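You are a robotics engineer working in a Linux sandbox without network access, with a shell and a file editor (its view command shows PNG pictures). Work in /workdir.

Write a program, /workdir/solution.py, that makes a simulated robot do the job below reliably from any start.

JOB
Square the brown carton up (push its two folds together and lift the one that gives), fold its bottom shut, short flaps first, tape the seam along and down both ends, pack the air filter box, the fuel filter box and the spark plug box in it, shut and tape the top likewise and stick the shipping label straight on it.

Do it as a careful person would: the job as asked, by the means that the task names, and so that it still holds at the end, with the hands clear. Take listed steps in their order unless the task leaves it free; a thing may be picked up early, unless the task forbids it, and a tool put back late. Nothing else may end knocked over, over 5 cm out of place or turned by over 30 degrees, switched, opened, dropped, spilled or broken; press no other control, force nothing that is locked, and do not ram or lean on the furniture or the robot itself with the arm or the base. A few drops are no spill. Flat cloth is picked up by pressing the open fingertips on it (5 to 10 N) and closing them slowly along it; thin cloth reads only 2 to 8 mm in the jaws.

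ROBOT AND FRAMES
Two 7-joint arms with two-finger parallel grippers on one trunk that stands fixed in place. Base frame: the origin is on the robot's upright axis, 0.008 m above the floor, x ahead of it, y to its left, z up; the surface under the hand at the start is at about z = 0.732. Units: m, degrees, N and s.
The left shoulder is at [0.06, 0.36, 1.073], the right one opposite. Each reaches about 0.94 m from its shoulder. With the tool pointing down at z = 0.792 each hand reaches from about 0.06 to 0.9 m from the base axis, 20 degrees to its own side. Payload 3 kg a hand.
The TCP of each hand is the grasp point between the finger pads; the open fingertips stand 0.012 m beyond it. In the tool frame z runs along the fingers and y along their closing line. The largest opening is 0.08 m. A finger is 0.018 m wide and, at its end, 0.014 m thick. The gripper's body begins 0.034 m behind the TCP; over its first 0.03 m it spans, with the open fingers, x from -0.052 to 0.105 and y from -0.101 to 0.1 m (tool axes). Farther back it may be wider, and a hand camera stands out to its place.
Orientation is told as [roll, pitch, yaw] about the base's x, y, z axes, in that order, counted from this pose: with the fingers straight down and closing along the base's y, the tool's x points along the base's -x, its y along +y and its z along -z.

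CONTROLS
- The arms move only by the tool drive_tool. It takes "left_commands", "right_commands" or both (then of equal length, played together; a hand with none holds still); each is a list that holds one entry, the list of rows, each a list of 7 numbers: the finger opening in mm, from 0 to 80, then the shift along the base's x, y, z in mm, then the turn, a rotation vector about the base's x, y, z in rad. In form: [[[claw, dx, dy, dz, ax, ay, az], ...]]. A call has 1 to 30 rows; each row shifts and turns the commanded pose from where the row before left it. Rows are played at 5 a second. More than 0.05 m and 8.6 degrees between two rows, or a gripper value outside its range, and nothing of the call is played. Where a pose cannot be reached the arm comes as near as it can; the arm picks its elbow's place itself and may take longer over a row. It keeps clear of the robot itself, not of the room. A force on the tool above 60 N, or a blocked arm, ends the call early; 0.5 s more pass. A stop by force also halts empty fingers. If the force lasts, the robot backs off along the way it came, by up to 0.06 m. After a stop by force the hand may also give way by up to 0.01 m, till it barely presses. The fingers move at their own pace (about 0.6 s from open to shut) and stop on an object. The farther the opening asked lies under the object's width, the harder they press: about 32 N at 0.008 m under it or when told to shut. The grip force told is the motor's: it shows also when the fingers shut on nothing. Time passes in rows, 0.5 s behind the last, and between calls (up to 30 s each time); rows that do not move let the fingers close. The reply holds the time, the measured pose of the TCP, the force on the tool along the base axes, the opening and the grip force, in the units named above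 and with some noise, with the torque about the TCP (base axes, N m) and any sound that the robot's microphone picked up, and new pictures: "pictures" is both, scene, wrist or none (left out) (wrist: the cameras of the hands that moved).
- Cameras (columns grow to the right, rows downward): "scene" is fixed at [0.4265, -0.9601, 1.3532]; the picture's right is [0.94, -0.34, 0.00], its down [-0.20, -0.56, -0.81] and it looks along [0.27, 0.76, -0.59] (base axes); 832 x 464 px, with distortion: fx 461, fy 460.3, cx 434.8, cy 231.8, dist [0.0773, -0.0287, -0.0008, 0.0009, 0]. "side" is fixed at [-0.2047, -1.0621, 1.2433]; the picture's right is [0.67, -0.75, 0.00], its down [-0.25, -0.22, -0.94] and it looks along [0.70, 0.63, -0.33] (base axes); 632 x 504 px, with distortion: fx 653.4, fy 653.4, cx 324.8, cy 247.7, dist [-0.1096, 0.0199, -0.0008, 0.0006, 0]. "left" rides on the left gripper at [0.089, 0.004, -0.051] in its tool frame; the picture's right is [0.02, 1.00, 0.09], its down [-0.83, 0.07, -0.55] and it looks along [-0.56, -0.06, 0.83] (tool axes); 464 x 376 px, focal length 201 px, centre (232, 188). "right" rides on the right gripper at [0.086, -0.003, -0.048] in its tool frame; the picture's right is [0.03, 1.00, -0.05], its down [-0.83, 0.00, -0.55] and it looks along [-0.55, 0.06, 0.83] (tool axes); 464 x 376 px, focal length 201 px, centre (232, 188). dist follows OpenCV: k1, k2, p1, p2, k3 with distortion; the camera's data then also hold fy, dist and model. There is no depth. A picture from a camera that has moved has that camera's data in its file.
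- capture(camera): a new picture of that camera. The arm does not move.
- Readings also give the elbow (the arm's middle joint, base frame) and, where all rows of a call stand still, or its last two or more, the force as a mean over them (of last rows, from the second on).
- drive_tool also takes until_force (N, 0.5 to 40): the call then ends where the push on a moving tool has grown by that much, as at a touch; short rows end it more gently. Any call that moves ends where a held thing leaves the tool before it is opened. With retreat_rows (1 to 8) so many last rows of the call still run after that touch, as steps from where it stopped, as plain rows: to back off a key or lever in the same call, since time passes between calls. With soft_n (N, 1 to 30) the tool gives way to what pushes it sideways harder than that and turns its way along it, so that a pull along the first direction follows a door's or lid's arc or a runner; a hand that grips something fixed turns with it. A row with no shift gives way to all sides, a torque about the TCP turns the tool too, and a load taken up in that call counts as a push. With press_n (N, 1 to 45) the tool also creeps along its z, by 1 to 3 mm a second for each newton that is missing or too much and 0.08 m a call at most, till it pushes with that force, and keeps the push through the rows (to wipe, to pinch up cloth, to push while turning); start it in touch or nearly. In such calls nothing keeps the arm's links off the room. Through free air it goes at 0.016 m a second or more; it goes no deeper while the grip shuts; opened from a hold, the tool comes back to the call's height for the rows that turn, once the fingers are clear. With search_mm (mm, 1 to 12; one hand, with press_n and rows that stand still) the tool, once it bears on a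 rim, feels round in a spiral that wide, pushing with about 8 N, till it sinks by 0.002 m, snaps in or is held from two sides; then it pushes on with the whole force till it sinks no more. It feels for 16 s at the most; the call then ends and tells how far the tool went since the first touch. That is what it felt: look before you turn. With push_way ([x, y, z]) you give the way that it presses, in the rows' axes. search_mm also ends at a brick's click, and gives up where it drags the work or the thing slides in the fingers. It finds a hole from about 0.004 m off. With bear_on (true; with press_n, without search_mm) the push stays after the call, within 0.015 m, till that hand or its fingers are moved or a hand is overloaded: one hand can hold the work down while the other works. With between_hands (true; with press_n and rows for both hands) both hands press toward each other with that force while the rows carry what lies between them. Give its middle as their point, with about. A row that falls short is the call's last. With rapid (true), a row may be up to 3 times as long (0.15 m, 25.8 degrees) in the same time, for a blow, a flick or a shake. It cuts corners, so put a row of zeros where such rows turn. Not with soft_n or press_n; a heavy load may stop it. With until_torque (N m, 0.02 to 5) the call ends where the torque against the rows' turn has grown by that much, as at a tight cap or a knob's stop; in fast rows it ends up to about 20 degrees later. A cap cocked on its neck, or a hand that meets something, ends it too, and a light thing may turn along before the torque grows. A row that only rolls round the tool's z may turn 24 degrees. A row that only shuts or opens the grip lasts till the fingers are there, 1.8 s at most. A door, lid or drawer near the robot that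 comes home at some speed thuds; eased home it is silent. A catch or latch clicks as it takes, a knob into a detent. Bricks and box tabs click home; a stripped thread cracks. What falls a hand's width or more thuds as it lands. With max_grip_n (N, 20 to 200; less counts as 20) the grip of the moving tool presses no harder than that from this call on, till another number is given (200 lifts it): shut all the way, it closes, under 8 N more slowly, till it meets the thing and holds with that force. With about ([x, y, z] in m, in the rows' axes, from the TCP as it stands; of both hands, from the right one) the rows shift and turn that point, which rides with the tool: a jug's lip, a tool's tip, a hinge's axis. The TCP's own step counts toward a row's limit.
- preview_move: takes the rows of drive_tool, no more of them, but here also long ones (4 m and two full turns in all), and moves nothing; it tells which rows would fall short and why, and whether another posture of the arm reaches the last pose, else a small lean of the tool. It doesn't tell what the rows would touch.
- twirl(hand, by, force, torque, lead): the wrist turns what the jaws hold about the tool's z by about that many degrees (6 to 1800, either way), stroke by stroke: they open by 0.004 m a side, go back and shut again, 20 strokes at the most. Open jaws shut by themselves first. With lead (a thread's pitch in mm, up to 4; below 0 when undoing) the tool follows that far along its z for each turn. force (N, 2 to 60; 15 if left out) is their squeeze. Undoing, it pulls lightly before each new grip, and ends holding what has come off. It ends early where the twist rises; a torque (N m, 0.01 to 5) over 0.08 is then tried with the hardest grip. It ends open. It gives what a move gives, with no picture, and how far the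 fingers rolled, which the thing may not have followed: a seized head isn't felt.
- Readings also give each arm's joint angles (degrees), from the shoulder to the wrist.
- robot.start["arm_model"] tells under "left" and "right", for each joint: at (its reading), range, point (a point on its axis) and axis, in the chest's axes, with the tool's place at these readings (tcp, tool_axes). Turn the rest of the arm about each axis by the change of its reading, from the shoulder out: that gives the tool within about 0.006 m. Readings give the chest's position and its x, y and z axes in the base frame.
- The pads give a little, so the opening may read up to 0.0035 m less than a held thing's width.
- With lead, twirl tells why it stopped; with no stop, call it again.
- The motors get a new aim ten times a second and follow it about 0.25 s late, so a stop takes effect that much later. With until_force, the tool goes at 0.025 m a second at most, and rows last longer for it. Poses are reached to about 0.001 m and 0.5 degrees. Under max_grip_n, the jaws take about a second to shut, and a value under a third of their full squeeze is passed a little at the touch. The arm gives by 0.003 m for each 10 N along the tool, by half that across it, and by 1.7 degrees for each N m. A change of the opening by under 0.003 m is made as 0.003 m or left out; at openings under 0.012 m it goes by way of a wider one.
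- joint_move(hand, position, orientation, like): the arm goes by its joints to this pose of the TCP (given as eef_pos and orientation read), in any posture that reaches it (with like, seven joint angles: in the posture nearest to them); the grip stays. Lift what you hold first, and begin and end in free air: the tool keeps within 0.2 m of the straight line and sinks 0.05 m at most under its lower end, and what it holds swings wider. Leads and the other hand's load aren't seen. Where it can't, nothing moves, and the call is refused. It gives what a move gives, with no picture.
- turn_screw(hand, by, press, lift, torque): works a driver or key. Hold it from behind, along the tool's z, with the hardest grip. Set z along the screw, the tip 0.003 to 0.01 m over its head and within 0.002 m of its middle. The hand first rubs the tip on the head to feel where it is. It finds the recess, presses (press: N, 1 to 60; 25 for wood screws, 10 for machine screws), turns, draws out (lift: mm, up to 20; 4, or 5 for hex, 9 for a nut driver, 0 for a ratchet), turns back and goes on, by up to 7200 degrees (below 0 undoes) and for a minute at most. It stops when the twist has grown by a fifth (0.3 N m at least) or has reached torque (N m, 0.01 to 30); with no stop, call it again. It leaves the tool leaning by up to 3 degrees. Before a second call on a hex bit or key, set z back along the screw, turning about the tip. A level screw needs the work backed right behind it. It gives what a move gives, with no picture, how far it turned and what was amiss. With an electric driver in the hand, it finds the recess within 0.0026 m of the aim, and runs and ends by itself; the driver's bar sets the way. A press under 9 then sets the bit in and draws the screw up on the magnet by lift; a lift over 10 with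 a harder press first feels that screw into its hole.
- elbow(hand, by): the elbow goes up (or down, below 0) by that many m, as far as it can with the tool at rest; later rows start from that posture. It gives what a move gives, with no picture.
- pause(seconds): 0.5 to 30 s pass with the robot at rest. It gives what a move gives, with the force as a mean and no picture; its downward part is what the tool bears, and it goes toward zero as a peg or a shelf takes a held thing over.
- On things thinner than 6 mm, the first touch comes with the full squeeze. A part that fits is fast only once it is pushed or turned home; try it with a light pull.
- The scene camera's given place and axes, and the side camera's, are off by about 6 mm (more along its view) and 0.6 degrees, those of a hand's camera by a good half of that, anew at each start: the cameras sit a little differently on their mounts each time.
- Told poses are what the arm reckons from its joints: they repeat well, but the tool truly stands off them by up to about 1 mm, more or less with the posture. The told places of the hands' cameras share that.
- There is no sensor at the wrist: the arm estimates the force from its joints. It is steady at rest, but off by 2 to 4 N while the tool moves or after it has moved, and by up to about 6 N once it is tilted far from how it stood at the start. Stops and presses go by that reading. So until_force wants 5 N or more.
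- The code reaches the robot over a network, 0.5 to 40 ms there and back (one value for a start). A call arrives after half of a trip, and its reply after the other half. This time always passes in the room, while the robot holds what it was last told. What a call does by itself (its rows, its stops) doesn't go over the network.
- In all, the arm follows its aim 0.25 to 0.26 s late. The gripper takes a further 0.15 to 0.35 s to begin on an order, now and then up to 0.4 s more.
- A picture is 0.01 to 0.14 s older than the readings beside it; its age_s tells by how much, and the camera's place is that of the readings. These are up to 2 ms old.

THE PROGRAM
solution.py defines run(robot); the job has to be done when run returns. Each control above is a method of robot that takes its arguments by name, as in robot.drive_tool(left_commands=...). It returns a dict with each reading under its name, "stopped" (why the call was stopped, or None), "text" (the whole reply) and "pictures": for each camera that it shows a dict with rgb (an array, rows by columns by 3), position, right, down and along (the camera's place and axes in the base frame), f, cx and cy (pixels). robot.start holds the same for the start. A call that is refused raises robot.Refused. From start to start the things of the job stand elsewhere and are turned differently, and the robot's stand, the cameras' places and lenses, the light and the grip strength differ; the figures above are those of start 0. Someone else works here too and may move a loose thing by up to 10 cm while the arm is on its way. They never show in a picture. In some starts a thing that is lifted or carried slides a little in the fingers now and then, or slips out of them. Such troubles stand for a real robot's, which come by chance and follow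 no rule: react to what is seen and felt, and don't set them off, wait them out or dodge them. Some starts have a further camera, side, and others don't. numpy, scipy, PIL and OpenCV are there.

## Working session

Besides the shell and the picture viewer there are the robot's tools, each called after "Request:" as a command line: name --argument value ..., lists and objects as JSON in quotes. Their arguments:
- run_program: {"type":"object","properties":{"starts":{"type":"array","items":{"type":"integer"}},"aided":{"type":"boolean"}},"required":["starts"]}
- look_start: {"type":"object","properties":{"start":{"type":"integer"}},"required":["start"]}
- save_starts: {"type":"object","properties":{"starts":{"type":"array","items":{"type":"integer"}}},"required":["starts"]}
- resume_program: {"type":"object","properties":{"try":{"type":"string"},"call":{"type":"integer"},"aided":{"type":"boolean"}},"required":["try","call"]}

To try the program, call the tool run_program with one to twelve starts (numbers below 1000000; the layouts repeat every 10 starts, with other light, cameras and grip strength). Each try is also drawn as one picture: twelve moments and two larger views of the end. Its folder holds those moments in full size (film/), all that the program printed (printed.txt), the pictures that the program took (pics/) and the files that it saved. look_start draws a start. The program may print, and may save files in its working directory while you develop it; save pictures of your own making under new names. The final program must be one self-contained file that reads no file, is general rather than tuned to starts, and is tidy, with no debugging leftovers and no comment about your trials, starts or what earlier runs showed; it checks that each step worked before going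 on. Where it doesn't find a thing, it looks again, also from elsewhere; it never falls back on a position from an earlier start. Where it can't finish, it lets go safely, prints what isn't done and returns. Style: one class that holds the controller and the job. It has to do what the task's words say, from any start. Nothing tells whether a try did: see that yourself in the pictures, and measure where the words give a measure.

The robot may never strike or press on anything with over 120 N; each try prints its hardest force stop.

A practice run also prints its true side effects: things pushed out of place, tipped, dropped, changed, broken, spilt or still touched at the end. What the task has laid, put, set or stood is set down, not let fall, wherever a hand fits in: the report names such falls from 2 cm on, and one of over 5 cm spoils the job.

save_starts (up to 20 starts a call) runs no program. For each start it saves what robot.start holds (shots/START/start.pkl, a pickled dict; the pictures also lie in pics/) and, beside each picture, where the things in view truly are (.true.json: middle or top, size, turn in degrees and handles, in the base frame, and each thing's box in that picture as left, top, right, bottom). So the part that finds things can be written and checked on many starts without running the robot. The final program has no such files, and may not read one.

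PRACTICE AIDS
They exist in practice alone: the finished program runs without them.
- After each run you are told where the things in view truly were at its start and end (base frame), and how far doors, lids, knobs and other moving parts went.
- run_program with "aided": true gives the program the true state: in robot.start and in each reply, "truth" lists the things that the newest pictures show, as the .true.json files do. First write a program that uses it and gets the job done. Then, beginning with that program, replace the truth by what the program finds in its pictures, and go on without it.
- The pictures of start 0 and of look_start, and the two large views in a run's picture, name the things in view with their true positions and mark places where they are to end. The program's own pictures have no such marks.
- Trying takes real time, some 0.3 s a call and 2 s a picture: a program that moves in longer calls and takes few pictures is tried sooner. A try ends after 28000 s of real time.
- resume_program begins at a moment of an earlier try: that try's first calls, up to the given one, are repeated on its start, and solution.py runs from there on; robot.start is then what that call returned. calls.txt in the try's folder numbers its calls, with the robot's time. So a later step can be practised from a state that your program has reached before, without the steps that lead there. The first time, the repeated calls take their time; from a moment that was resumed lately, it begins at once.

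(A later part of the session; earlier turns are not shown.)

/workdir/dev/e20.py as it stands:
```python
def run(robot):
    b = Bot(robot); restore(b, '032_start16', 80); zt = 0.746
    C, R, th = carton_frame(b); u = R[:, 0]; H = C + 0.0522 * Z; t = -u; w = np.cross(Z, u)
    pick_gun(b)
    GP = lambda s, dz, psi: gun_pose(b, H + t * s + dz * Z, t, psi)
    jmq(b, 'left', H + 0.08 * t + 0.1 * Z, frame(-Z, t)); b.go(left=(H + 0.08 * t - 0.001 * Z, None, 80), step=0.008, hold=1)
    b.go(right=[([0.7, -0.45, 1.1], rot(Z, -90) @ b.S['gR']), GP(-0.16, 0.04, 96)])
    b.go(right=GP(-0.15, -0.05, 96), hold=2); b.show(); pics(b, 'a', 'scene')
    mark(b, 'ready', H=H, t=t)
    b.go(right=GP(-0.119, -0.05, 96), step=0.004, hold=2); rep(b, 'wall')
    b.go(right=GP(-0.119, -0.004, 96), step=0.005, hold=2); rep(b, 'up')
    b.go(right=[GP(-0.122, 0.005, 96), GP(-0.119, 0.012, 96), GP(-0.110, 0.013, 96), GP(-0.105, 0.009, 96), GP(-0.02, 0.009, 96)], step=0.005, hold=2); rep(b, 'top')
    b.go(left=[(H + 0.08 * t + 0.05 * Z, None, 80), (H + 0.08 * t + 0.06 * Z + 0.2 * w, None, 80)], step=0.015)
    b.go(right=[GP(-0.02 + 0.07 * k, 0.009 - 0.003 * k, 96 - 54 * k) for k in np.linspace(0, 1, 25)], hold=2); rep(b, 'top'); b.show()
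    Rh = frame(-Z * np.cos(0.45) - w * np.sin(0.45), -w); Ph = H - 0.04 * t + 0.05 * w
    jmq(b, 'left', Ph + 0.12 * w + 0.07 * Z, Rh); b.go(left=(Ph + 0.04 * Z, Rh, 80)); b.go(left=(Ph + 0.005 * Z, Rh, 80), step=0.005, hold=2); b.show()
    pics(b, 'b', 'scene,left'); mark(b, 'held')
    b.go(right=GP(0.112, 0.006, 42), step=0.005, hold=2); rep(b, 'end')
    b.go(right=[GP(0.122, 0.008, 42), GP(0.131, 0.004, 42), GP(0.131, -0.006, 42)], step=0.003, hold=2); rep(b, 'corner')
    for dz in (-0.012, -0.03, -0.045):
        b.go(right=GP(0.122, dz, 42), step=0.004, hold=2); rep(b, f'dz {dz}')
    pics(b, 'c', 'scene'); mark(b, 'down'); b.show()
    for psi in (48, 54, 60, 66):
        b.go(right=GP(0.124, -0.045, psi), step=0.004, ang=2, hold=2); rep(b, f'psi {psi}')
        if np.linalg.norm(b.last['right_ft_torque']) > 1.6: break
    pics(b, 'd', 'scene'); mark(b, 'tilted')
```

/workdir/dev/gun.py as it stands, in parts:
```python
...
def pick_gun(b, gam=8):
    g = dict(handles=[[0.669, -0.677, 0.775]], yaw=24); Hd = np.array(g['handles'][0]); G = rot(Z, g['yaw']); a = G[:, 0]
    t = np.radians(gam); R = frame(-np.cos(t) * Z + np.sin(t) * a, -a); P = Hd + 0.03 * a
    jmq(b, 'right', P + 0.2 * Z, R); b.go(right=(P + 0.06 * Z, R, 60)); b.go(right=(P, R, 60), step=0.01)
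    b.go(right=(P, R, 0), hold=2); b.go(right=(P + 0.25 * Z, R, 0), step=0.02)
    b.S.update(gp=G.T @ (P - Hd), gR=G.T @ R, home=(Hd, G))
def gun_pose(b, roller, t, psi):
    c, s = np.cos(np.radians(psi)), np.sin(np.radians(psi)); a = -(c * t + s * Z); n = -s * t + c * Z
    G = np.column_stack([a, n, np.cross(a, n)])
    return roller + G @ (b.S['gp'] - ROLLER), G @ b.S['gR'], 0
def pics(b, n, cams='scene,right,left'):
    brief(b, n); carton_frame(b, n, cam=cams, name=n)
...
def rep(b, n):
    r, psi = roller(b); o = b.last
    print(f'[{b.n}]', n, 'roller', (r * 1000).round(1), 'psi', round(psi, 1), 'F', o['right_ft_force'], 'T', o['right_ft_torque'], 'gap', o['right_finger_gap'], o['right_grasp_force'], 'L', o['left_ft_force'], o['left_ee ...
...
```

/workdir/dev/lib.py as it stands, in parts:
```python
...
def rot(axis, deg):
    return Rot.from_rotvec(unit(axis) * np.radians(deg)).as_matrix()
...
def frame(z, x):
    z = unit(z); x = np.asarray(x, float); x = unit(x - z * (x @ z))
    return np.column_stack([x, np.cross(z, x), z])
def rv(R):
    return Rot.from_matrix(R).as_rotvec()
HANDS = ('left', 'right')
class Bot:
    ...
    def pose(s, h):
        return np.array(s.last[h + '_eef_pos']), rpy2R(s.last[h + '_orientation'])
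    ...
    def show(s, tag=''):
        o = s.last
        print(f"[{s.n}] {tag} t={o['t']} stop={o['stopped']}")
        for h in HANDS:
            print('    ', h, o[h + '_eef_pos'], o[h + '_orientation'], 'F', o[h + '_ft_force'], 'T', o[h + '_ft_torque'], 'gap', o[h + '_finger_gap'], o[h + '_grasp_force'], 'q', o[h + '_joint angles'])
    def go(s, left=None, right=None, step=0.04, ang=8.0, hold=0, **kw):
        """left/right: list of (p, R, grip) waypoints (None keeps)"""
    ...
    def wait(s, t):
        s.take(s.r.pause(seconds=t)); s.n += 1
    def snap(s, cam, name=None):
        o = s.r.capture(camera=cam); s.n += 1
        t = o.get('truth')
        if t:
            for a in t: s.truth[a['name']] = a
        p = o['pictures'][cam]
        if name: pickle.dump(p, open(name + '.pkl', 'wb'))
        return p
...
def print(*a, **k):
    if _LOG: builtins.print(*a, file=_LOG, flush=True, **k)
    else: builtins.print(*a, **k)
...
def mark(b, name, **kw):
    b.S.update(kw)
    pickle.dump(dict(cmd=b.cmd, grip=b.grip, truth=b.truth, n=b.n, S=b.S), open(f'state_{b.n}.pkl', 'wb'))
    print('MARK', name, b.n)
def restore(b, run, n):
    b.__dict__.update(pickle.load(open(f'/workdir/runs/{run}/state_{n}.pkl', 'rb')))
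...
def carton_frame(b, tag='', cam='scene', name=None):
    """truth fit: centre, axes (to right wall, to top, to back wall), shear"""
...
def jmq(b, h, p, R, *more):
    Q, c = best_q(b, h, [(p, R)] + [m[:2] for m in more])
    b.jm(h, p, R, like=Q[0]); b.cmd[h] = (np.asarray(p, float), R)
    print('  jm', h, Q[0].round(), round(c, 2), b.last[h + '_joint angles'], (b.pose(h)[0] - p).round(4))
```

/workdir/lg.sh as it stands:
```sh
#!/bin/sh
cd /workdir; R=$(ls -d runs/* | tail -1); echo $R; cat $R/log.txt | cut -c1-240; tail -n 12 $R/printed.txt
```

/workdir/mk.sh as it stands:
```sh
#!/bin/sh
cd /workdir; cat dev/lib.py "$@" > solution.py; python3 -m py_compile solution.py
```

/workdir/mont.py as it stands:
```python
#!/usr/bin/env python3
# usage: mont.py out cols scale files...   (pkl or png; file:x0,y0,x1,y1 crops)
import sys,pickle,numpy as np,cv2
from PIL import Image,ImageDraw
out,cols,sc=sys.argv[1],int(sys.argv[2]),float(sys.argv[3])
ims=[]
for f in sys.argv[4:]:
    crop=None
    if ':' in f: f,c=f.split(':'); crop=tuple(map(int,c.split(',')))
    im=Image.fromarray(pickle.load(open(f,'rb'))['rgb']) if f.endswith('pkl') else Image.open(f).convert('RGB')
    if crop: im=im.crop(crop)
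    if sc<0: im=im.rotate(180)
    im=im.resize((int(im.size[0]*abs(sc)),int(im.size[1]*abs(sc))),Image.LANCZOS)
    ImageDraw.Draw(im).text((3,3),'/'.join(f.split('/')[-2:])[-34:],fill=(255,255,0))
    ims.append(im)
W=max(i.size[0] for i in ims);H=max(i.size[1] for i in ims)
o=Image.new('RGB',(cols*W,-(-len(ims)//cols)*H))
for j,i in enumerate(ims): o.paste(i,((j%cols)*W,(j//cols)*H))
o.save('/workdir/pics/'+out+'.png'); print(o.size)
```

```bash
cd /workdir && ./lg.sh
```

```text
runs/034_start16
   TEXT ['taken']
  CARTON  [ 0.6633 -0.0808  0.872 ] u [ 0.939 -0.344  0.001] top [ 0.    -0.001 -1.   ] th 87.4 {'bb': 53.2, 'fb': 53.2, 'ft': 1.1, 'lb': 88.8, 'rb': 88.8}
  jm right [-29.  30.   3.  92.   6.  53. -54.] 0.0 [-28.3, 30.2, 1.8, 91.6, 6.3, 53.3, -54.1] [ 0.0005  0.0002 -0.    ]
  jm left [40. 24. -2. 93.  1. 63. 17.] 0.0 [40.4, 23.7, -2.7, 92.9, 0.9, 63.5, 17.3] [-0.0003 -0.0004  0.    ]
   TEXT ['heard: thud']
   STOP stopped in row 27 (right hand): the held thing left the tool; the commanded pose is now th
[90]  t=257.3 stop=None
     left [0.5892, -0.0558, 0.9412] [-0.1, -0.6, -20.2] F [-1.6, 1.4, 7.9] T [-0.18, 0.06, -0.05] gap 0.0799 0.1 q [39.8, 29.0, -1.9, 97.5, 1.1, 52.9, 17.3]
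     right [0.852, -0.1498, 1.075] [-37.8, 79.9, -147.3] F [2.0, 2.1, 0.2] T [-0.12, 0.04, 0.32] gap 0.0 45.1 q [-8.7, 44.6, 19.7, 74.6, 82.0, 58.2, 69.8]
[90] a L [0.5892, -0.0558, 0.9412] F[-1.6, 1.4, 7.9] R [0.852, -0.1498, 1.075] F[2.0, 2.1, 0.2]
  CARTON a [ 0.6637 -0.0814  0.872 ] u [ 0.939 -0.343 -0.   ] top [-0. -0. -1.] th 87.4 {'bb': 83.3, 'fb': 82.5, 'ft': 1.8, 'lb': 89.5, 'rb': 89.5}
MARK ready 91
[92] wall roller [-118.9    0.7  -49.7] psi 96.2 F [3.0, 1.5, 0.0] T [-0.01, -0.12, 0.31] gap 0.0 44.7 L [-1.5, 1.3, 7.8] 0.9411
[93] up roller [-119.1    0.4   -3.6] psi 96.2 F [2.4, 0.7, -0.8] T [-0.17, -0.15, 0.41] gap 0.0 44.4 L [-1.5, 1.2, 7.7] 0.9411
[94] top roller [-20.3   0.8   9.2] psi 96.2 F [1.7, 1.8, -2.1] T [0.21, -0.16, 0.4] gap 0.0 45.1 L [-1.3, 1.2, 7.8] 0.9411
   OFF left 0.0054 0.1 [26.1, 20.5, -6.0, 105.1, 2.7, 54.1, -1.2]
[96] top roller [49.1  1.3  5.3] psi 42.0 F [2.5, 2.4, -0.3] T [-0.04, -0.03, 0.49] gap 0.0 45.0 L [-0.5, 1.4, -0.4] 0.9789
[96]  t=278.5 stop=None
     left [0.6564, 0.1343, 0.9789] [0.0, -0.5, -20.2] F [-0.5, 1.4, -0.4] T [-0.15, -0.02, 0.05] gap 0.08 0.0 q [26.2, 20.5, -6.0, 105.1, 2.6, 54.1, -1.2]
     right [0.4926, -0.0194, 1.089] [82.8, 41.5, -30.9] F [2.5, 2.4, -0.3] T [-0.04, -0.03, 0.49] gap 0.0 45.0 q [-4.2, -12.5, 34.2, 146.2, 135.1, 53.8, -13.0]
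  jm left [ 24.  46. -11.  63.  35.  76.  76.] 0.03 [23.3, 45.8, -10.5, 63.4, 34.1, 76.1, 76.0] [-0.0003 -0.0002 -0.    ]
[99]  t=284.8 stop=None
     left [0.7198, -0.0461, 0.9449] [-0.1, 24.8, 70.4] F [-1.3, 2.6, 26.2] T [0.66, 0.34, 0.51] gap 0.08 0.4 q [31.4, 49.0, -7.9, 65.4, 33.7, 66.6, 82.8]
     right [0.4916, -0.0192, 1.0896] [82.8, 41.5, -30.9] F [2.4, 2.1, -0.8] T [-0.06, -0.11, 0.46] gap 0.0 45.1 q [-4.1, -12.5, 34.2, 146.2, 135.1, 53.8, -13.0]
[99] b L [0.7198, -0.0461, 0.9449] F[-1.3, 2.6, 26.2] R [0.4916, -0.0192, 1.0896] F[2.4, 2.1, -0.8]
  CARTON b [ 0.6775 -0.0415  0.872 ] u [ 0.398 -0.917  0.   ] top [ 0.  0. -1.] th 89.3 {'bb': 56.6, 'bt': 3.3, 'fb': 81.1, 'ft': -0.5, 'lb': 89.2, 'rb': 89.0}
MARK held 101
[102] end roller [112.    1.2   5.6] psi 42.0 F [3.0, 2.6, -0.8] T [-0.21, -0.02, 0.49] gap 0.0 45.0 L [-0.6, 3.1, 26.0] 0.9448
[103] corner roller [130.2   1.   -5.8] psi 42.0 F [2.1, 1.8, 1.1] T [-0.05, 0.04, 0.41] gap 0.0 44.8 L [-0.6, 3.2, 25.9] 0.9447
[104] dz -0.012 roller [121.8   0.9 -12.2] psi 42.0 F [1.4, 2.4, 0.5] T [-0.23, -0.04, 0.27] gap 0.0 44.9 L [-0.5, 3.0, 25.7] 0.9446
[105] dz -0.03 roller [121.1   0.7 -30.2] psi 42.0 F [1.2, 2.2, 0.5] T [-0.28, -0.09, 0.43] gap 0.0 45.1 L [-0.5, 3.0, 25.7] 0.9446
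[106] dz -0.045 roller [121.4   0.8 -45. ] psi 42.0 F [1.2, 2.4, 0.4] T [-0.26, -0.07, 0.38] gap 0.0 44.5 L [-0.5, 3.0, 25.6] 0.9445
[106] c L [0.7202, -0.046, 0.9445] F[-0.5, 3.0, 25.6] R [0.4249, 0.0059, 1.0387] F[1.2, 2.4, 0.4]
  CARTON c [ 0.6781 -0.0415  0.872 ] u [ 0.396 -0.918 -0.   ] top [-0.001 -0.    -1.   ] th 89.3 {'bb': 57.0, 'bt': 3.7, 'fb': 82.1, 'ft': -0.9, 'lb': 89.3, 'rb': 89.1}
MARK down 107
[107]  t=297.7 stop=None
     left [0.7202, -0.046, 0.9445] [-0.4, 24.7, 70.3] F [-0.5, 3.0, 25.6] T [0.64, 0.21, 0.55] gap 0.08 0.0 q [31.5, 48.9, -7.9, 65.7, 33.7, 66.2, 82.7]
     right [0.4249, 0.0059, 1.0387] [82.8, 41.5, -30.9] F [1.2, 2.4, 0.4] T [-0.26, -0.07, 0.38] gap 0.0 44.5 q [0.3, -13.1, 38.7, 154.1, 148.1, 56.2, -22.7]
[108] psi 48 roller [124.    0.1 -45.4] psi 48.1 F [0.4, 2.9, -1.9] T [-0.08, -0.21, 0.11] gap 0.0 44.6 L [-0.5, 2.9, 25.6] 0.9445
[109] psi 54 roller [124.1   1.3 -45.6] psi 54.2 F [0.8, 2.4, -0.6] T [-0.24, -0.11, 0.28] gap 0.0 44.7 L [-0.5, 2.9, 25.6] 0.9445
[110] psi 60 roller [123.2   1.3 -44.9] psi 60.0 F [1.5, 4.1, -0.6] T [-0.19, -0.1, 0.29] gap 0.0 45.1 L [-0.5, 3.0, 25.6] 0.9444
[111] psi 66 roller [124.    1.3 -44.8] psi 66.1 F [-0.3, 2.4, -1.4] T [0.01, -0.06, 0.15] gap 0.0 44.8 L [-0.3, 2.8, 25.6] 0.9444
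[111] d L [0.7202, -0.0461, 0.9444] F[-0.3, 2.8, 25.6] R [0.4942, -0.0199, 1.079] F[-0.3, 2.4, -1.4]
  CARTON d [ 0.6781 -0.0415  0.872 ] u [ 0.396 -0.918 -0.   ] top [-0.001 -0.    -1.   ] th 89.3 {'bb': 57.2, 'bt': 3.7, 'fb': 82.6, 'ft': -0.9, 'lb': 89.3, 'rb': 89.1}
MARK tilted 112
```

```bash
cd /workdir && ls runs/034_start16/film; sed -n 78,92p runs/034_start16/calls.txt; F=$(ls runs/034_start16/film/* | head -6); python mont.py m 3 0.6 $F
```

```text
00_179s.png
01_193s.png
02_203s.png
03_228s.png
04_232s.png
05_232s.png
06_257s.png
07_273s.png
08_285s.png
09_298s.png
10_306s.png
11_306s.png
78 228.0 s pause
79 232.3 s drive_tool
80 232.3 s capture
81 232.3 s capture
82 235.5 s joint_move
83 237.6 s drive_tool
84 239.3 s drive_tool
85 241.1 s drive_tool
86 244.2 s drive_tool
87 245.9 s joint_move
88 249.3 s drive_tool
89 255.7 s drive_tool
90 257.3 s drive_tool
91 257.3 s capture
92 259.8 s drive_tool
(1152, 480)
```

View /workdir/pics/m.png

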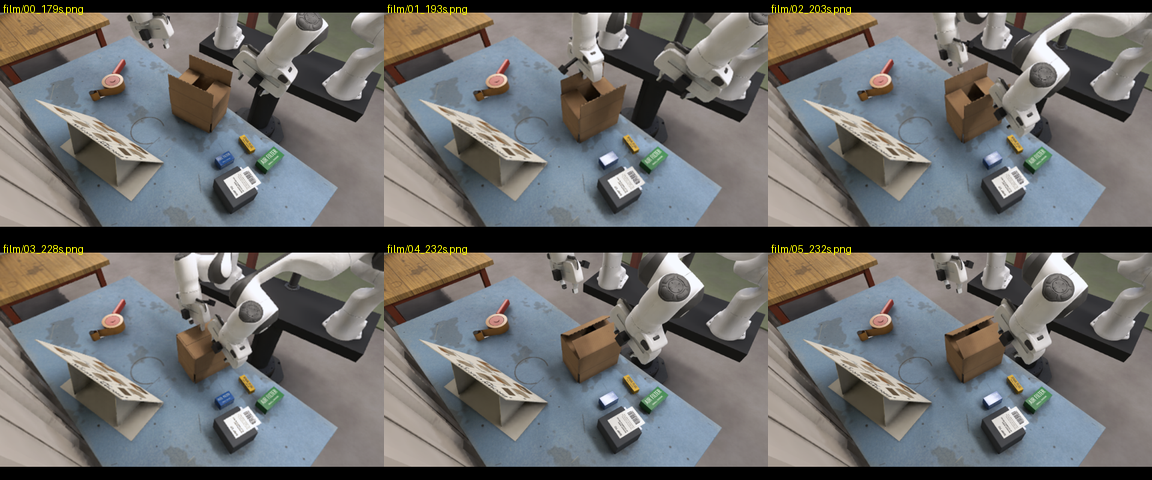

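```bash
cd /workdir && cat > dev/e21.py <<'E'
def run(robot):
    b = Bot(robot); restore(b, '034_start16', 91); H, t = b.S['H'], b.S['t']; b.n = 88
    b.cmd['right'] = b.pose('right')
    GP = lambda s, dz, psi: gun_pose(b, H + t * s + dz * Z, t, psi)
    K = [b.cmd['right'], (np.array([0.7, -0.45, 1.1]), rot(Z, -90) @ b.S['gR']), GP(-0.16, 0.04, 96)[:2]]; i = 0
    rep(b, 'start'); b.snap('scene', 's0'); b.snap('right', 'r0')
    for (p0, R0_), (p1, R1) in zip(K, K[1:]):
        for k in (0.33, 0.66, 1):
            b.go(right=(p0 + (p1 - p0) * k, Rot.from_rotvec(k * rv(R1 @ R0_.T)).as_matrix() @ R0_)); i += 1
            rep(b, i); b.snap('scene', f's{i}'); b.snap('right', f'r{i}')
E
./mk.sh dev/gun.py dev/e21.py
```

```text
(no output)
```

Request:
resume_program --try "034_start16" --call 88 --aided true

```text
start 16: the program ran to its end; ended at 261 s after 20 calls; force stops 0; side effects: spares carton back bottom is still touched; spares carton front bottom is still touched; picture: runs/035_start16/film.png
truly, at the start (base frame, m): brown carton middle [0.703, -0.138, 0.747], turned -86.0 degrees; air filter box middle [0.68, 0.252, 0.765], turned 167.0 degrees; brown carton inside top [0.658, -0.141, 0.824], turned -86.0 degrees; fuel filter box middle [0.796, 0.106, 0.765], turned 158.0 degrees; spark plug box middle [0.667, 0.14, 0.759], turned 64.0 degrees; shipping label middle [0.857, 0.215, 0.821], turned -112.0 degrees; brown carton back bottom flap middle [0.625, -0.294, 0.756], turned to 0.0 degrees (shut 90.0, open 0.0); brown carton right bottom flap middle [0.632, -0.328, 0.75], turned to -0.0 degrees (shut 90.0, open 0.0); brown carton back wall middle [0.714, -0.287, 0.756], turned to 178.0 degrees (shut 90.0, open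 0.0); brown carton right wall middle [0.716, -0.322, 0.75], turned to 2.0 degrees (shut 90.0, open 0.0); brown carton front bottom flap middle [0.614, -0.144, 0.747], turned to 0.0 degrees (shut 90.0, open 0.0); brown carton left bottom flap middle [0.616, -0.109, 0.754], turned to 0.0 degrees (shut 90.0, open 0.0); brown carton back top flap middle [0.802, -0.281, 0.756], turned to 0.0 degrees (shut 90.0, open 0.0); brown carton left wall middle [0.7, -0.103, 0.754], turned to 2.0 degrees (shut 90.0, open 0.0); brown carton right top flap middle [0.801, -0.316, 0.75], turned to -0.0 degrees (shut 90.0, open 0.0); label feeder middle [0.881, 0.205, 0.783], turned -112.0 degrees
truly, at the end (base frame, m): brown carton middle [0.634, -0.152, 0.872], turned -20.0 degrees; air filter box middle [0.68, 0.252, 0.765], turned 167.0 degrees; brown carton inside top [0.66, -0.08, 0.917], turned -20.0 degrees; fuel filter box middle [0.796, 0.106, 0.765], turned 158.0 degrees; spark plug box middle [0.667, 0.14, 0.759], turned 64.0 degrees; shipping label middle [0.857, 0.215, 0.821], turned -112.0 degrees; brown carton left bottom flap middle [0.594, -0.058, 0.919], turned to 89.5 degrees (shut 90.0, open 0.0); brown carton left wall middle [0.558, -0.043, 0.872], turned to 87.4 degrees (shut 90.0, open 0.0); brown carton front bottom flap middle [0.647, -0.117, 0.928], turned to 82.5 degrees (shut 90.0, open 0.0); brown carton back bottom flap middle [0.68, -0.046, 0.927], turned to 83.3 degrees (shut 90.0, open 0.0); brown carton back wall middle [0.693, -0.01, 0.872], turned to 92.6 degrees (shut 90.0, open 0.0); brown carton right bottom flap middle [0.733, -0.105, 0.919], turned to 89.5 degrees (shut 90.0, open 0.0); brown carton left top flap middle [0.558, -0.043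, 0.787], turned to -0.0 degrees (shut 90.0, open 0.0); brown carton front top flap middle [0.634, -0.151, 0.783], turned to 1.7 degrees (shut 90.0, open 0.0); brown carton back top flap middle [0.693, -0.011, 0.783], turned to 0.4 degrees (shut 90.0, open 0.0); brown carton right wall middle [0.769, -0.12, 0.872], turned to 87.4 degrees (shut 90.0, open 0.0)
truly, parts that move: brown carton back bottom flap turns from 90 (shut) to 0 (open) degrees: 0 at the start, 0 to 90.3 on the way, 83.3 at the end; brown carton right bottom flap turns from 90 (shut) to 0 (open) degrees: -0 at the start, -0 to 90 on the way, 89.5 at the end; brown carton back wall turns from 90 (shut) to 0 (open) degrees: 178 at the start, 92.6 to 178 on the way, 92.6 at the end; brown carton right wall turns from 90 (shut) to 0 (open) degrees: 2 at the start, 2 to 87.4 on the way, 87.4 at the end; brown carton front bottom flap turns from 90 (shut) to 0 (open) degrees: 0 at the start, 0 to 90.3 on the way, 82.5 at the end; brown carton left bottom flap turns from 90 (shut) to 0 (open) degrees: 0 at the start, 0 to 90 on the way, 89.5 at the end; brown carton back top flap turns from 90 (shut) to 0 (open) degrees: 0 at the start, 0 to 0.6 on the way, 0.4 at the end; brown carton left wall turns from 90 (shut) to 0 (open) degrees: 2 at the start, 2 to 87.4 on the way, 87.4 at the end
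```

```bash
cd /workdir && ./lg.sh;  R=$(ls -d runs/* | tail -1); python mont.py m 4 0.6 $R/s{0,3,5,6}.pkl $R/r{0,3,5,6}.pkl
```

```text
runs/035_start16
[88] start roller [-399.9  417.2  100.4] psi 0.1 F [1.1, -1.0, -5.7] T [-0.29, 0.21, 0.12] gap 0.022 58.6 L [-5.9, 2.4, 24.0] 0.9365
[91] 1 roller [-414.9  474.4  125.6] psi -0.0 F [0.7, -0.2, -5.4] T [0.09, 0.43, 0.05] gap 0.022 58.5 L [-5.6, 2.4, 23.7] 0.9365
[94] 2 roller [-346.   533.1  150.7] psi -0.1 F [0.6, -0.2, -6.1] T [0.18, 0.27, 0.29] gap 0.022 59.3 L [-5.3, 2.1, 23.7] 0.9365
[97] 3 roller [-205.6  536.1  176.7] psi -0.6 F [0.6, -0.7, -5.2] T [0.33, 0.23, 0.02] gap 0.022 58.6 L [-6.1, 2.5, 24.2] 0.9365
   TEXT ['heard: thud']
   STOP stopped in row 3 (right hand): the held thing left the tool; the commanded pose is now the
[100] 4 roller [-197.2  447.9  117.2] psi 54.7 F [0.8, -0.7, -1.2] T [0.2, 0.02, 0.2] gap 0.0 44.7 L [-1.0, 1.6, 8.9] 0.9413
[103] 5 roller [-172.6  220.6   42.8] psi 87.3 F [2.3, 0.5, -1.5] T [-0.11, 0.03, 0.39] gap 0.0 44.9 L [-0.3, 0.8, 8.4] 0.9412
[106] 6 roller [-158.7   -0.5   40. ] psi 96.2 F [0.2, 1.6, -0.9] T [0.0, -0.16, 0.11] gap 0.0 45.0 L [0.0, 0.8, 8.2] 0.9412
(1996, 556)
```

View /workdir/pics/m.png

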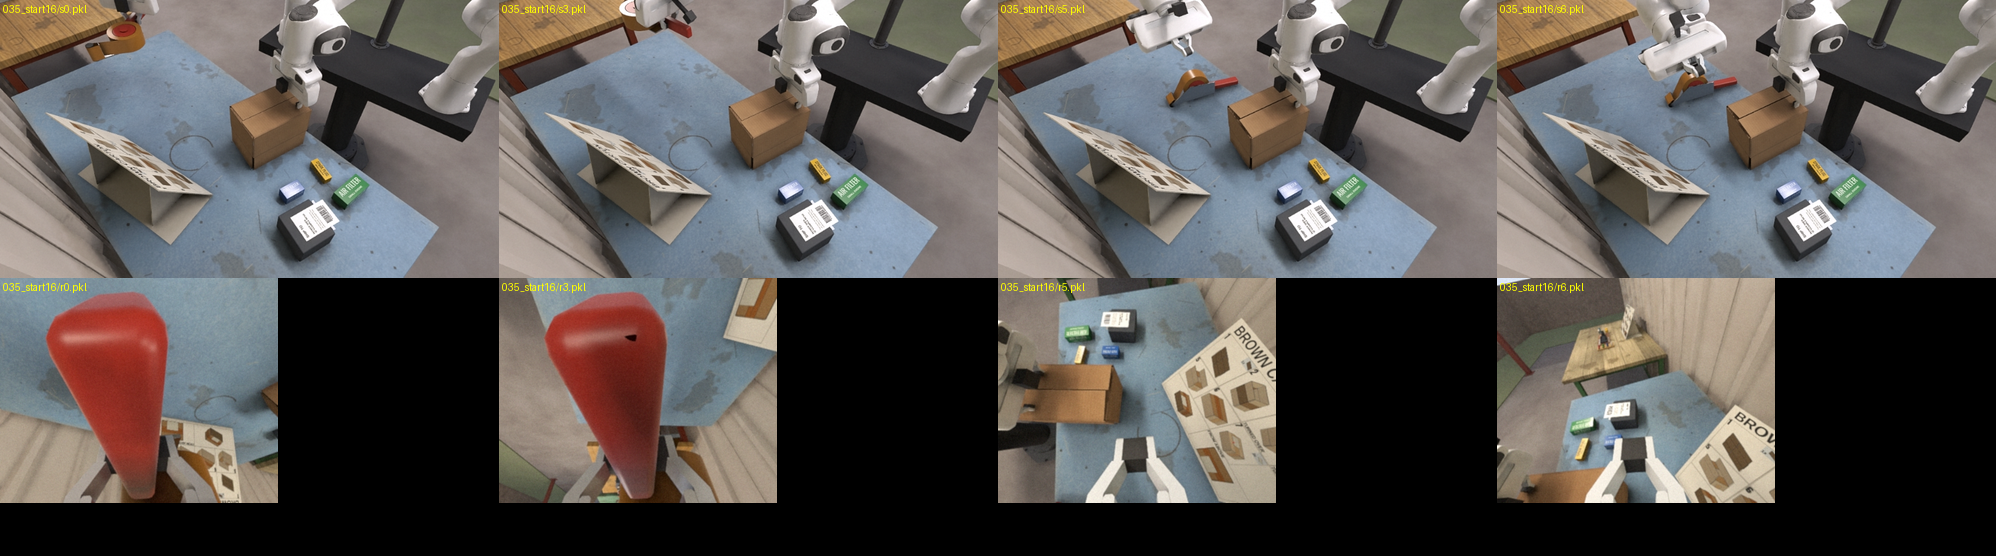

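```bash
cd /workdir && sed -n 89,100p runs/035_start16/calls.txt | tr '\n' ';'; cat > dev/e21.py <<'E'
def run(robot):
    b = Bot(robot); restore(b, '034_start16', 91); b.n = 85
    for h in HANDS: b.cmd[h] = b.pose(h)
    def st(i):
        b.truth.pop('red tape gun', None); b.snap('scene'); b.snap('right', f'r{i}'); g = b.truth.get('red tape gun', {})
        print(i, b.last['t'], b.last['right_eef_pos'], b.last['right_finger_gap'], {k: g.get(k) for k in ('centre', 'yaw', 'tilt', 'handles')})
    st(0); b.go(right=(b.cmd['right'][0] + 0.03 * Z, None), step=0.01); st(1)
    for i in range(2, 6): b.wait(6); st(i)
    b.go(right=(b.cmd['right'][0] + 0.05 * Z + 0.1 * Y, None), step=0.01); st(6)
    b.wait(20); st(7)
E
./mk.sh dev/gun.py dev/e21.py
```

```text
89 249.3 s capture;90 249.3 s capture;91 251.0 s drive_tool;92 251.0 s capture;93 251.1 s capture;94 252.7 s drive_tool;95 252.8 s capture;96 252.8 s capture;97 255.1 s drive_tool;98 255.1 s capture;99 255.1 s capture;100 256.6 s drive_tool;
```

Request:
resume_program --try "034_start16" --call 85 --aided true

```text
start 16: the program ran to its end; ended at 292 s after 23 calls; force stops 0; side effects: tape gun is still touched; picture: runs/036_start16/film.png
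truly, at the start (base frame, m): brown carton middle [0.703, -0.138, 0.747], turned -86.0 degrees; air filter box middle [0.68, 0.252, 0.765], turned 167.0 degrees; brown carton inside top [0.658, -0.141, 0.824], turned -86.0 degrees; fuel filter box middle [0.796, 0.106, 0.765], turned 158.0 degrees; spark plug box middle [0.667, 0.14, 0.759], turned 64.0 degrees; shipping label middle [0.857, 0.215, 0.821], turned -112.0 degrees; brown carton back bottom flap middle [0.625, -0.294, 0.756], turned to 0.0 degrees (shut 90.0, open 0.0); brown carton right bottom flap middle [0.632, -0.328, 0.75], turned to -0.0 degrees (shut 90.0, open 0.0); brown carton back wall middle [0.714, -0.287, 0.756], turned to 178.0 degrees (shut 90.0, open 0.0); brown carton right wall middle [0.716, -0.322, 0.75], turned to 2.0 degrees (shut 90.0, open 0.0); brown carton front bottom flap middle [0.614, -0.144, 0.747], turned to 0.0 degrees (shut 90.0, open 0.0); brown carton left bottom flap middle [0.616, -0.109, 0.754], turned to 0.0 degrees (shut 90.0, open 0.0); brown carton back top flap middle [0.802, -0.281, 0.756], turned to 0.0 degrees (shut 90.0, open 0.0); brown carton left wall middle [0.7, -0.103, 0.754], turned to 2.0 degrees (shut 90.0, open 0.0); brown carton right top flap middle [0.801, -0.316, 0.75], turned to -0.0 degrees (shut 90.0, open 0.0); label feeder middle [0.881, 0.205, 0.783], turned -112.0 degrees
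truly, at the end (base frame, m): brown carton middle [0.634, -0.152, 0.872], turned -20.0 degrees; air filter box middle [0.68, 0.252, 0.765], turned 167.0 degrees; fuel filter box middle [0.796, 0.106, 0.765], turned 158.0 degrees; spark plug box middle [0.667, 0.14, 0.759], turned 64.0 degrees; shipping label middle [0.857, 0.215, 0.821], turned -112.0 degrees; red tape gun middle [0.747, -0.524, 0.855], turned 24.0 degrees; brown carton back bottom flap middle [0.682, -0.039, 0.946], turned to 53.2 degrees (shut 90.0, open 0.0); brown carton back wall middle [0.693, -0.01, 0.872], turned to 92.6 degrees (shut 90.0, open 0.0); brown carton right bottom flap middle [0.733, -0.105, 0.92], turned to 88.8 degrees (shut 90.0, open 0.0); brown carton left bottom flap middle [0.593, -0.057, 0.92], turned to 88.8 degrees (shut 90.0, open 0.0); brown carton front bottom flap middle [0.644, -0.123, 0.946], turned to 53.2 degrees (shut 90.0, open 0.0); brown carton left wall middle [0.558, -0.042, 0.872], turned to 87.4 degrees (shut 90.0, open 0.0); brown carton right wall middle [0.768, -0.119, 0.872], turned to 87.4 degrees (shut 90.0, open 0.0); brown carton back top flap middle [0.692, -0.01, 0.783], turned to 0.2 degrees (shut 90.0, open 0.0); label feeder middle [0.881, 0.205, 0.783], turned -112.0 degrees; brown carton left top flap middle [0.558, -0.042, 0.787], turned to -0.0 degrees (shut 90.0, open 0.0)
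truly, parts that move: brown carton back bottom flap turns from 90 (shut) to 0 (open) degrees: 0 at the start, 0 to 53.2 on the way, 53.2 at the end; brown carton right bottom flap turns from 90 (shut) to 0 (open) degrees: -0 at the start, -0 to 88.8 on the way, 88.8 at the end; brown carton back wall turns from 90 (shut) to 0 (open) degrees: 178 at the start, 92.6 to 178 on the way, 92.6 at the end; brown carton right wall turns from 90 (shut) to 0 (open) degrees: 2 at the start, 2 to 87.4 on the way, 87.4 at the end; brown carton front bottom flap turns from 90 (shut) to 0 (open) degrees: 0 at the start, 0 to 53.2 on the way, 53.2 at the end; brown carton left bottom flap turns from 90 (shut) to 0 (open) degrees: 0 at the start, 0 to 88.8 on the way, 88.8 at the end; brown carton back top flap turns from 90 (shut) to 0 (open) degrees: 0 at the start, 0 to 0.2 on the way, 0.2 at the end; brown carton left wall turns from 90 (shut) to 0 (open) degrees: 2 at the start, 2 to 87.4 on the way, 87.4 at the end
```

```bash
cd /workdir && ./lg.sh
```

```text
runs/036_start16
0 241.1 [0.6963, -0.6647, 0.7748] 0.022 {'centre': [0.748, -0.623, 0.775], 'yaw': 24.0, 'tilt': 0, 'handles': [[0.669, -0.677, 0.775]]}
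1 242.2 [0.6958, -0.6642, 0.8048] 0.022 {'centre': [0.748, -0.623, 0.805], 'yaw': 24.0, 'tilt': 0, 'handles': [[0.669, -0.676, 0.805]]}
2 248.8 [0.6957, -0.6643, 0.8052] 0.022 {'centre': [0.747, -0.623, 0.806], 'yaw': 24.0, 'tilt': 0, 'handles': [[0.669, -0.677, 0.805]]}
3 255.4 [0.6957, -0.6643, 0.8052] 0.022 {'centre': [0.747, -0.623, 0.805], 'yaw': 24.0, 'tilt': 0, 'handles': [[0.669, -0.677, 0.805]]}
4 262.0 [0.6957, -0.6644, 0.8052] 0.022 {'centre': [0.747, -0.623, 0.805], 'yaw': 24.0, 'tilt': 0, 'handles': [[0.669, -0.677, 0.805]]}
5 268.5 [0.6957, -0.6644, 0.8052] 0.022 {'centre': [0.747, -0.623, 0.805], 'yaw': 24.0, 'tilt': 0, 'handles': [[0.669, -0.677, 0.805]]}
6 271.5 [0.6958, -0.5653, 0.8552] 0.022 {'centre': [0.747, -0.524, 0.855], 'yaw': 24.0, 'tilt': 0, 'handles': [[0.669, -0.577, 0.855]]}
7 292.1 [0.6959, -0.5654, 0.8552] 0.022 {'centre': [0.747, -0.524, 0.855], 'yaw': 24.0, 'tilt': 0, 'handles': [[0.669, -0.578, 0.855]]}
```

```bash
cd /workdir
python - <<'E'
s=open('dev/e20.py').read()
s=s.replace("    pick_gun(b)\n","").replace("    b.go(right=[([0.7","    pick_gun(b)\n    b.go(right=[([0.7").replace("[0.7, -0.45, 1.1]","[0.75, -0.45, 0.92]")
s=s.replace("b.show(); pics(b, 'a', 'scene')","pics(b, 'a', 'scene'); assert b.last['right_finger_gap'] > 0.01").replace("; b.show()","")
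open('dev/e20.py','w').write(s)
s=open('dev/gun.py').read()
s=s.replace("P + 0.25 * Z","P + 0.1 * Z")
open('dev/gun.py','w').write(s)
E
./mk.sh dev/gun.py dev/e20.py
```

```text
(no output)
```

Request:
resume_program --try "032_start16" --call 80 --aided true

```text
start 16: the program ran to its end; ended at 304 s after 32 calls; force stops 0; side effects: spares carton back bottom is still touched; tape gun is still touched; picture: runs/037_start16/film.png
truly, at the start (base frame, m): brown carton middle [0.703, -0.138, 0.747], turned -86.0 degrees; air filter box middle [0.68, 0.252, 0.765], turned 167.0 degrees; brown carton inside top [0.658, -0.141, 0.824], turned -86.0 degrees; fuel filter box middle [0.796, 0.106, 0.765], turned 158.0 degrees; spark plug box middle [0.667, 0.14, 0.759], turned 64.0 degrees; shipping label middle [0.857, 0.215, 0.821], turned -112.0 degrees; brown carton back bottom flap middle [0.625, -0.294, 0.756], turned to 0.0 degrees (shut 90.0, open 0.0); brown carton right bottom flap middle [0.632, -0.328, 0.75], turned to -0.0 degrees (shut 90.0, open 0.0); brown carton back wall middle [0.714, -0.287, 0.756], turned to 178.0 degrees (shut 90.0, open 0.0); brown carton right wall middle [0.716, -0.322, 0.75], turned to 2.0 degrees (shut 90.0, open 0.0); brown carton front bottom flap middle [0.614, -0.144, 0.747], turned to 0.0 degrees (shut 90.0, open 0.0); brown carton left bottom flap middle [0.616, -0.109, 0.754], turned to 0.0 degrees (shut 90.0, open 0.0); brown carton back top flap middle [0.802, -0.281, 0.756], turned to 0.0 degrees (shut 90.0, open 0.0); brown carton left wall middle [0.7, -0.103, 0.754], turned to 2.0 degrees (shut 90.0, open 0.0); brown carton right top flap middle [0.801, -0.316, 0.75], turned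 to -0.0 degrees (shut 90.0, open 0.0); label feeder middle [0.881, 0.205, 0.783], turned -112.0 degrees
truly, at the end (base frame, m): brown carton middle [0.636, -0.153, 0.872], turned -20.0 degrees; air filter box middle [0.68, 0.252, 0.765], turned 167.0 degrees; brown carton inside top [0.662, -0.08, 0.917], turned -20.0 degrees; fuel filter box middle [0.796, 0.106, 0.765], turned 158.0 degrees; spark plug box middle [0.667, 0.14, 0.759], turned 64.0 degrees; shipping label middle [0.857, 0.215, 0.821], turned -112.0 degrees; brown carton back bottom flap middle [0.681, -0.046, 0.923], turned to 90.3 degrees (shut 90.0, open 0.0); brown carton right bottom flap middle [0.735, -0.105, 0.919], turned to 90.0 degrees (shut 90.0, open 0.0); brown carton back wall middle [0.694, -0.01, 0.872], turned to 92.6 degrees (shut 90.0, open 0.0); red tape gun middle [0.531, -0.032, 1.028], turned -20.0 degrees; brown carton front bottom flap middle [0.649, -0.117, 0.923], turned to 90.3 degrees (shut 90.0, open 0.0); brown carton right wall middle [0.771, -0.119, 0.872], turned to 87.4 degrees (shut 90.0, open 0.0); brown carton left bottom flap middle [0.595, -0.058, 0.919], turned to 90.0 degrees (shut 90.0, open 0.0); brown carton back top flap middle [0.694, -0.011, 0.783], turned to 1.0 degrees (shut 90.0, open 0.0); brown carton left wall middle [0.56, -0.043, 0.872], turned to 87.4 degrees (shut 90.0, open 0.0); brown carton right top flap middle [0.77, -0.119, 0.787], turned to 0.0 degrees (shut 90.0, open 0.0)
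truly, parts that move: brown carton back bottom flap turns from 90 (shut) to 0 (open) degrees: 0 at the start, 0 to 90.3 on the way, 90.3 at the end; brown carton right bottom flap turns from 90 (shut) to 0 (open) degrees: -0 at the start, -0 to 90 on the way, 90 at the end; brown carton back wall turns from 90 (shut) to 0 (open) degrees: 178 at the start, 92.6 to 178 on the way, 92.6 at the end; brown carton right wall turns from 90 (shut) to 0 (open) degrees: 2 at the start, 2 to 87.4 on the way, 87.4 at the end; brown carton front bottom flap turns from 90 (shut) to 0 (open) degrees: 0 at the start, 0 to 90.3 on the way, 90.3 at the end; brown carton left bottom flap turns from 90 (shut) to 0 (open) degrees: 0 at the start, 0 to 90 on the way, 90 at the end; brown carton back top flap turns from 90 (shut) to 0 (open) degrees: 0 at the start, 0 to 1 on the way, 1 at the end; brown carton left wall turns from 90 (shut) to 0 (open) degrees: 2 at the start, 2 to 87.4 on the way, 87.4 at the end
```

```bash
cd /workdir && ./lg.sh
```

```text
runs/037_start16
   TEXT ['taken']
  CARTON  [ 0.6633 -0.0808  0.872 ] u [ 0.939 -0.344  0.001] top [ 0.    -0.001 -1.   ] th 87.4 {'bb': 53.2, 'fb': 53.2, 'ft': 1.1, 'lb': 88.8, 'rb': 88.8}
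  jm left [40. 24. -2. 93.  1. 63. 17.] 0.0 [39.8, 23.5, -2.1, 93.3, 0.9, 63.1, 17.5] [-0.0005  0.0002 -0.0002]
  jm right [-29.  30.   3.  92.   6.  53. -54.] 0.0 [-29.2, 30.3, 2.9, 91.4, 5.9, 53.6, -54.0] [ 0.0002  0.0009 -0.0001]
[90] a L [0.5889, -0.0548, 0.9366] F[-4.9, 4.2, 23.7] R [0.8526, -0.151, 1.0739] F[2.5, 1.7, -4.4]
  CARTON a [ 0.663  -0.0811  0.872 ] u [ 0.94 -0.34 -0.  ] top [ 0.     0.001 -1.   ] th 87.4 {'bb': 90.3, 'fb': 90.3, 'ft': 1.9, 'lb': 90.0, 'rb': 90.0}
MARK ready 91
   TEXT ['heard: rip']
[92] wall roller [-128.9    1.2  -51.2] psi 94.1 F [8.1, 1.1, -4.4] T [-0.2, -0.92, 0.39] gap 0.022 58.8 L [-5.7, 4.5, 24.8] 0.9366
   TEXT ['heard: rip']
[93] up roller [-128.8    2.5   -5.9] psi 94.1 F [4.7, 0.3, -5.6] T [-0.34, -0.89, -0.05] gap 0.022 58.5 L [-5.9, 4.5, 24.8] 0.9366
   TEXT ['heard: rip, rip, rip']
[94] top roller [-20.1   1.3  11.4] psi 96.3 F [4.5, 1.5, 4.0] T [-0.13, 0.21, 0.52] gap 0.022 59.2 L [-5.0, 4.1, 24.2] 0.9366
   TEXT ['heard: rip, rip, rip, rip']
[96] top roller [41.8  0.7 13.8] psi 39.7 F [2.6, 2.3, 4.9] T [-0.46, -1.02, 0.29] gap 0.0218 59.0 L [0.9, -0.4, -2.4] 0.9838
  jm left [ 24.  46. -11.  63.  35.  76.  76.] 0.03 [23.2, 46.1, -10.5, 63.0, 34.2, 76.5, 76.0] [-0.0001  0.0004 -0.0008]
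[99] b L [0.7177, -0.0477, 0.9392] F[-3.2, 3.3, 15.0] R [0.4932, -0.0196, 1.0921] F[1.8, 2.2, 3.9]
  CARTON b [ 0.6634 -0.0803  0.872 ] u [ 0.939 -0.343 -0.   ] top [-0.    -0.001 -1.   ] th 87.4 {'bb': 90.3, 'bt': 0.9, 'fb': 90.3, 'lb': 90.0, 'rb': 90.0}
MARK held 101
   TEXT ['heard: rip, rip']
[102] end roller [105.1   1.8  13.6] psi 39.8 F [4.1, 2.5, 5.4] T [-0.61, -1.04, 0.46] gap 0.0218 59.3 L [-3.5, 3.6, 15.4] 0.9392
[103] corner roller [129.1   0.5  -6.3] psi 41.8 F [2.3, 1.3, -4.2] T [-0.07, 0.22, 0.54] gap 0.022 59.0 L [-3.4, 3.2, 15.6] 0.9392
[104] dz -0.012 roller [123.5   0.6 -14.2] psi 42.6 F [-0.1, 3.5, -4.0] T [0.26, 0.66, 0.5] gap 0.022 59.5 L [-1.6, 2.0, 15.2] 0.9392
[105] dz -0.03 roller [123.3   0.6 -31.8] psi 42.6 F [-0.3, 2.5, -4.2] T [0.22, 0.61, 0.59] gap 0.022 59.3 L [-1.3, 1.7, 15.1] 0.9392
[106] dz -0.045 roller [123.5   0.3 -46.8] psi 42.5 F [-0.6, 3.7, -3.8] T [0.05, 0.55, 0.52] gap 0.022 58.9 L [-1.0, 1.5, 15.0] 0.9392
[106] c L [0.7185, -0.0484, 0.9392] F[-1.0, 1.5, 15.0] R [0.4241, 0.0057, 1.038] F[-0.6, 3.7, -3.8]
  CARTON c [ 0.664  -0.081   0.8721] u [ 0.941 -0.339 -0.   ] top [-0.001 -0.001 -1.   ] th 87.4 {'bb': 90.3, 'bt': 0.8, 'fb': 90.3, 'lb': 90.0, 'rb': 90.0}
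MARK down 107
   TEXT ['heard: rip, snap']
[108] psi 48 roller [123.6   0.2 -45.7] psi 48.0 F [0.4, 3.6, -5.1] T [0.0, 0.38, 0.27] gap 0.022 59.0 L [-0.9, 1.4, 14.9] 0.9392
[109] psi 54 roller [126.1   1.3 -46.7] psi 54.7 F [-2.6, 4.0, -4.4] T [-0.02, 0.7, 0.1] gap 0.022 58.7 L [-0.4, 1.4, 14.8] 0.9392
[110] psi 60 roller [128.    1.  -46.9] psi 61.1 F [-4.4, 3.3, -4.0] T [-0.03, 0.96, 0.09] gap 0.0218 59.0 L [0.9, 0.8, 14.5] 0.939
[111] psi 66 roller [129.7   0.6 -45.4] psi 67.2 F [-6.1, 5.6, -2.2] T [0.16, 0.99, 0.06] gap 0.022 59.1 L [2.5, 0.2, 14.1] 0.939
[111] d L [0.7193, -0.048, 0.939] F[2.5, 0.2, 14.1] R [0.4928, -0.0189, 1.0794] F[-6.1, 5.6, -2.2]
  CARTON d [ 0.6651 -0.0811  0.8721] u [ 0.941 -0.338 -0.   ] top [-0.001 -0.001 -1.   ] th 87.4 {'bb': 90.3, 'bt': 1.0, 'fb': 90.3, 'lb': 90.0, 'rb': 90.0}
MARK tilted 112
```

```bash
cd /workdir && cat > dev/e22.py <<'E'
def run(robot):
    b = Bot(robot); restore(b, '037_start16', 112); H, t = b.S['H'], b.S['t']; w = np.cross(t, Z)
    GP = lambda s, dz, psi: gun_pose(b, H + t * s + dz * Z, t, psi)
    b.go(right=GP(0.16, -0.045, 60), step=0.005, hold=2); rep(b, 'off')
    b.go(left=[(b.cmd['left'][0] + 0.05 * Z, None), (b.cmd['left'][0] + 0.07 * Z + 0.2 * Y - 0.1 * X, None)], step=0.02)
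    b.go(right=[GP(0.16, 0.04, 60), GP(0.0, 0.05, 90)]); b.go(right=(b.cmd['right'][0] - 0.15 * w, None))
    Hd, G = b.S['home']; P = Hd + G @ b.S['gp']; R = G @ b.S['gR']
    b.go(right=[([0.75, -0.45, 0.95], rot(Z, -90) @ b.S['gR']), (P + 0.1 * Z, R)]); b.go(right=(P + 0.001 * Z, R), step=0.01); rep(b, 'home')
    b.go(right=(P, R, 60), hold=2); b.go(right=(P + 0.2 * Z, R, 80)); b.snap('right', 'g')
    jmq(b, 'left', H + 0.15 * t + 0.03 * Z, frame(-Z - 0.3 * t, t)); b.snap('left', 'near')
    b.go(left=(H + 0.1 * t + 0.25 * w + 0.1 * Z, None))
    jmq(b, 'right', H - 0.10 * t + 0.03 * Z, frame(-Z, -t)); b.snap('right', 'far')
    b.go(right=(H - 0.2 * w + 0.1 * Z, None))
    carton_frame(b, name='s'); mark(b, 'taped')
E
./mk.sh dev/gun.py dev/e22.py
```

```text
(no output)
```

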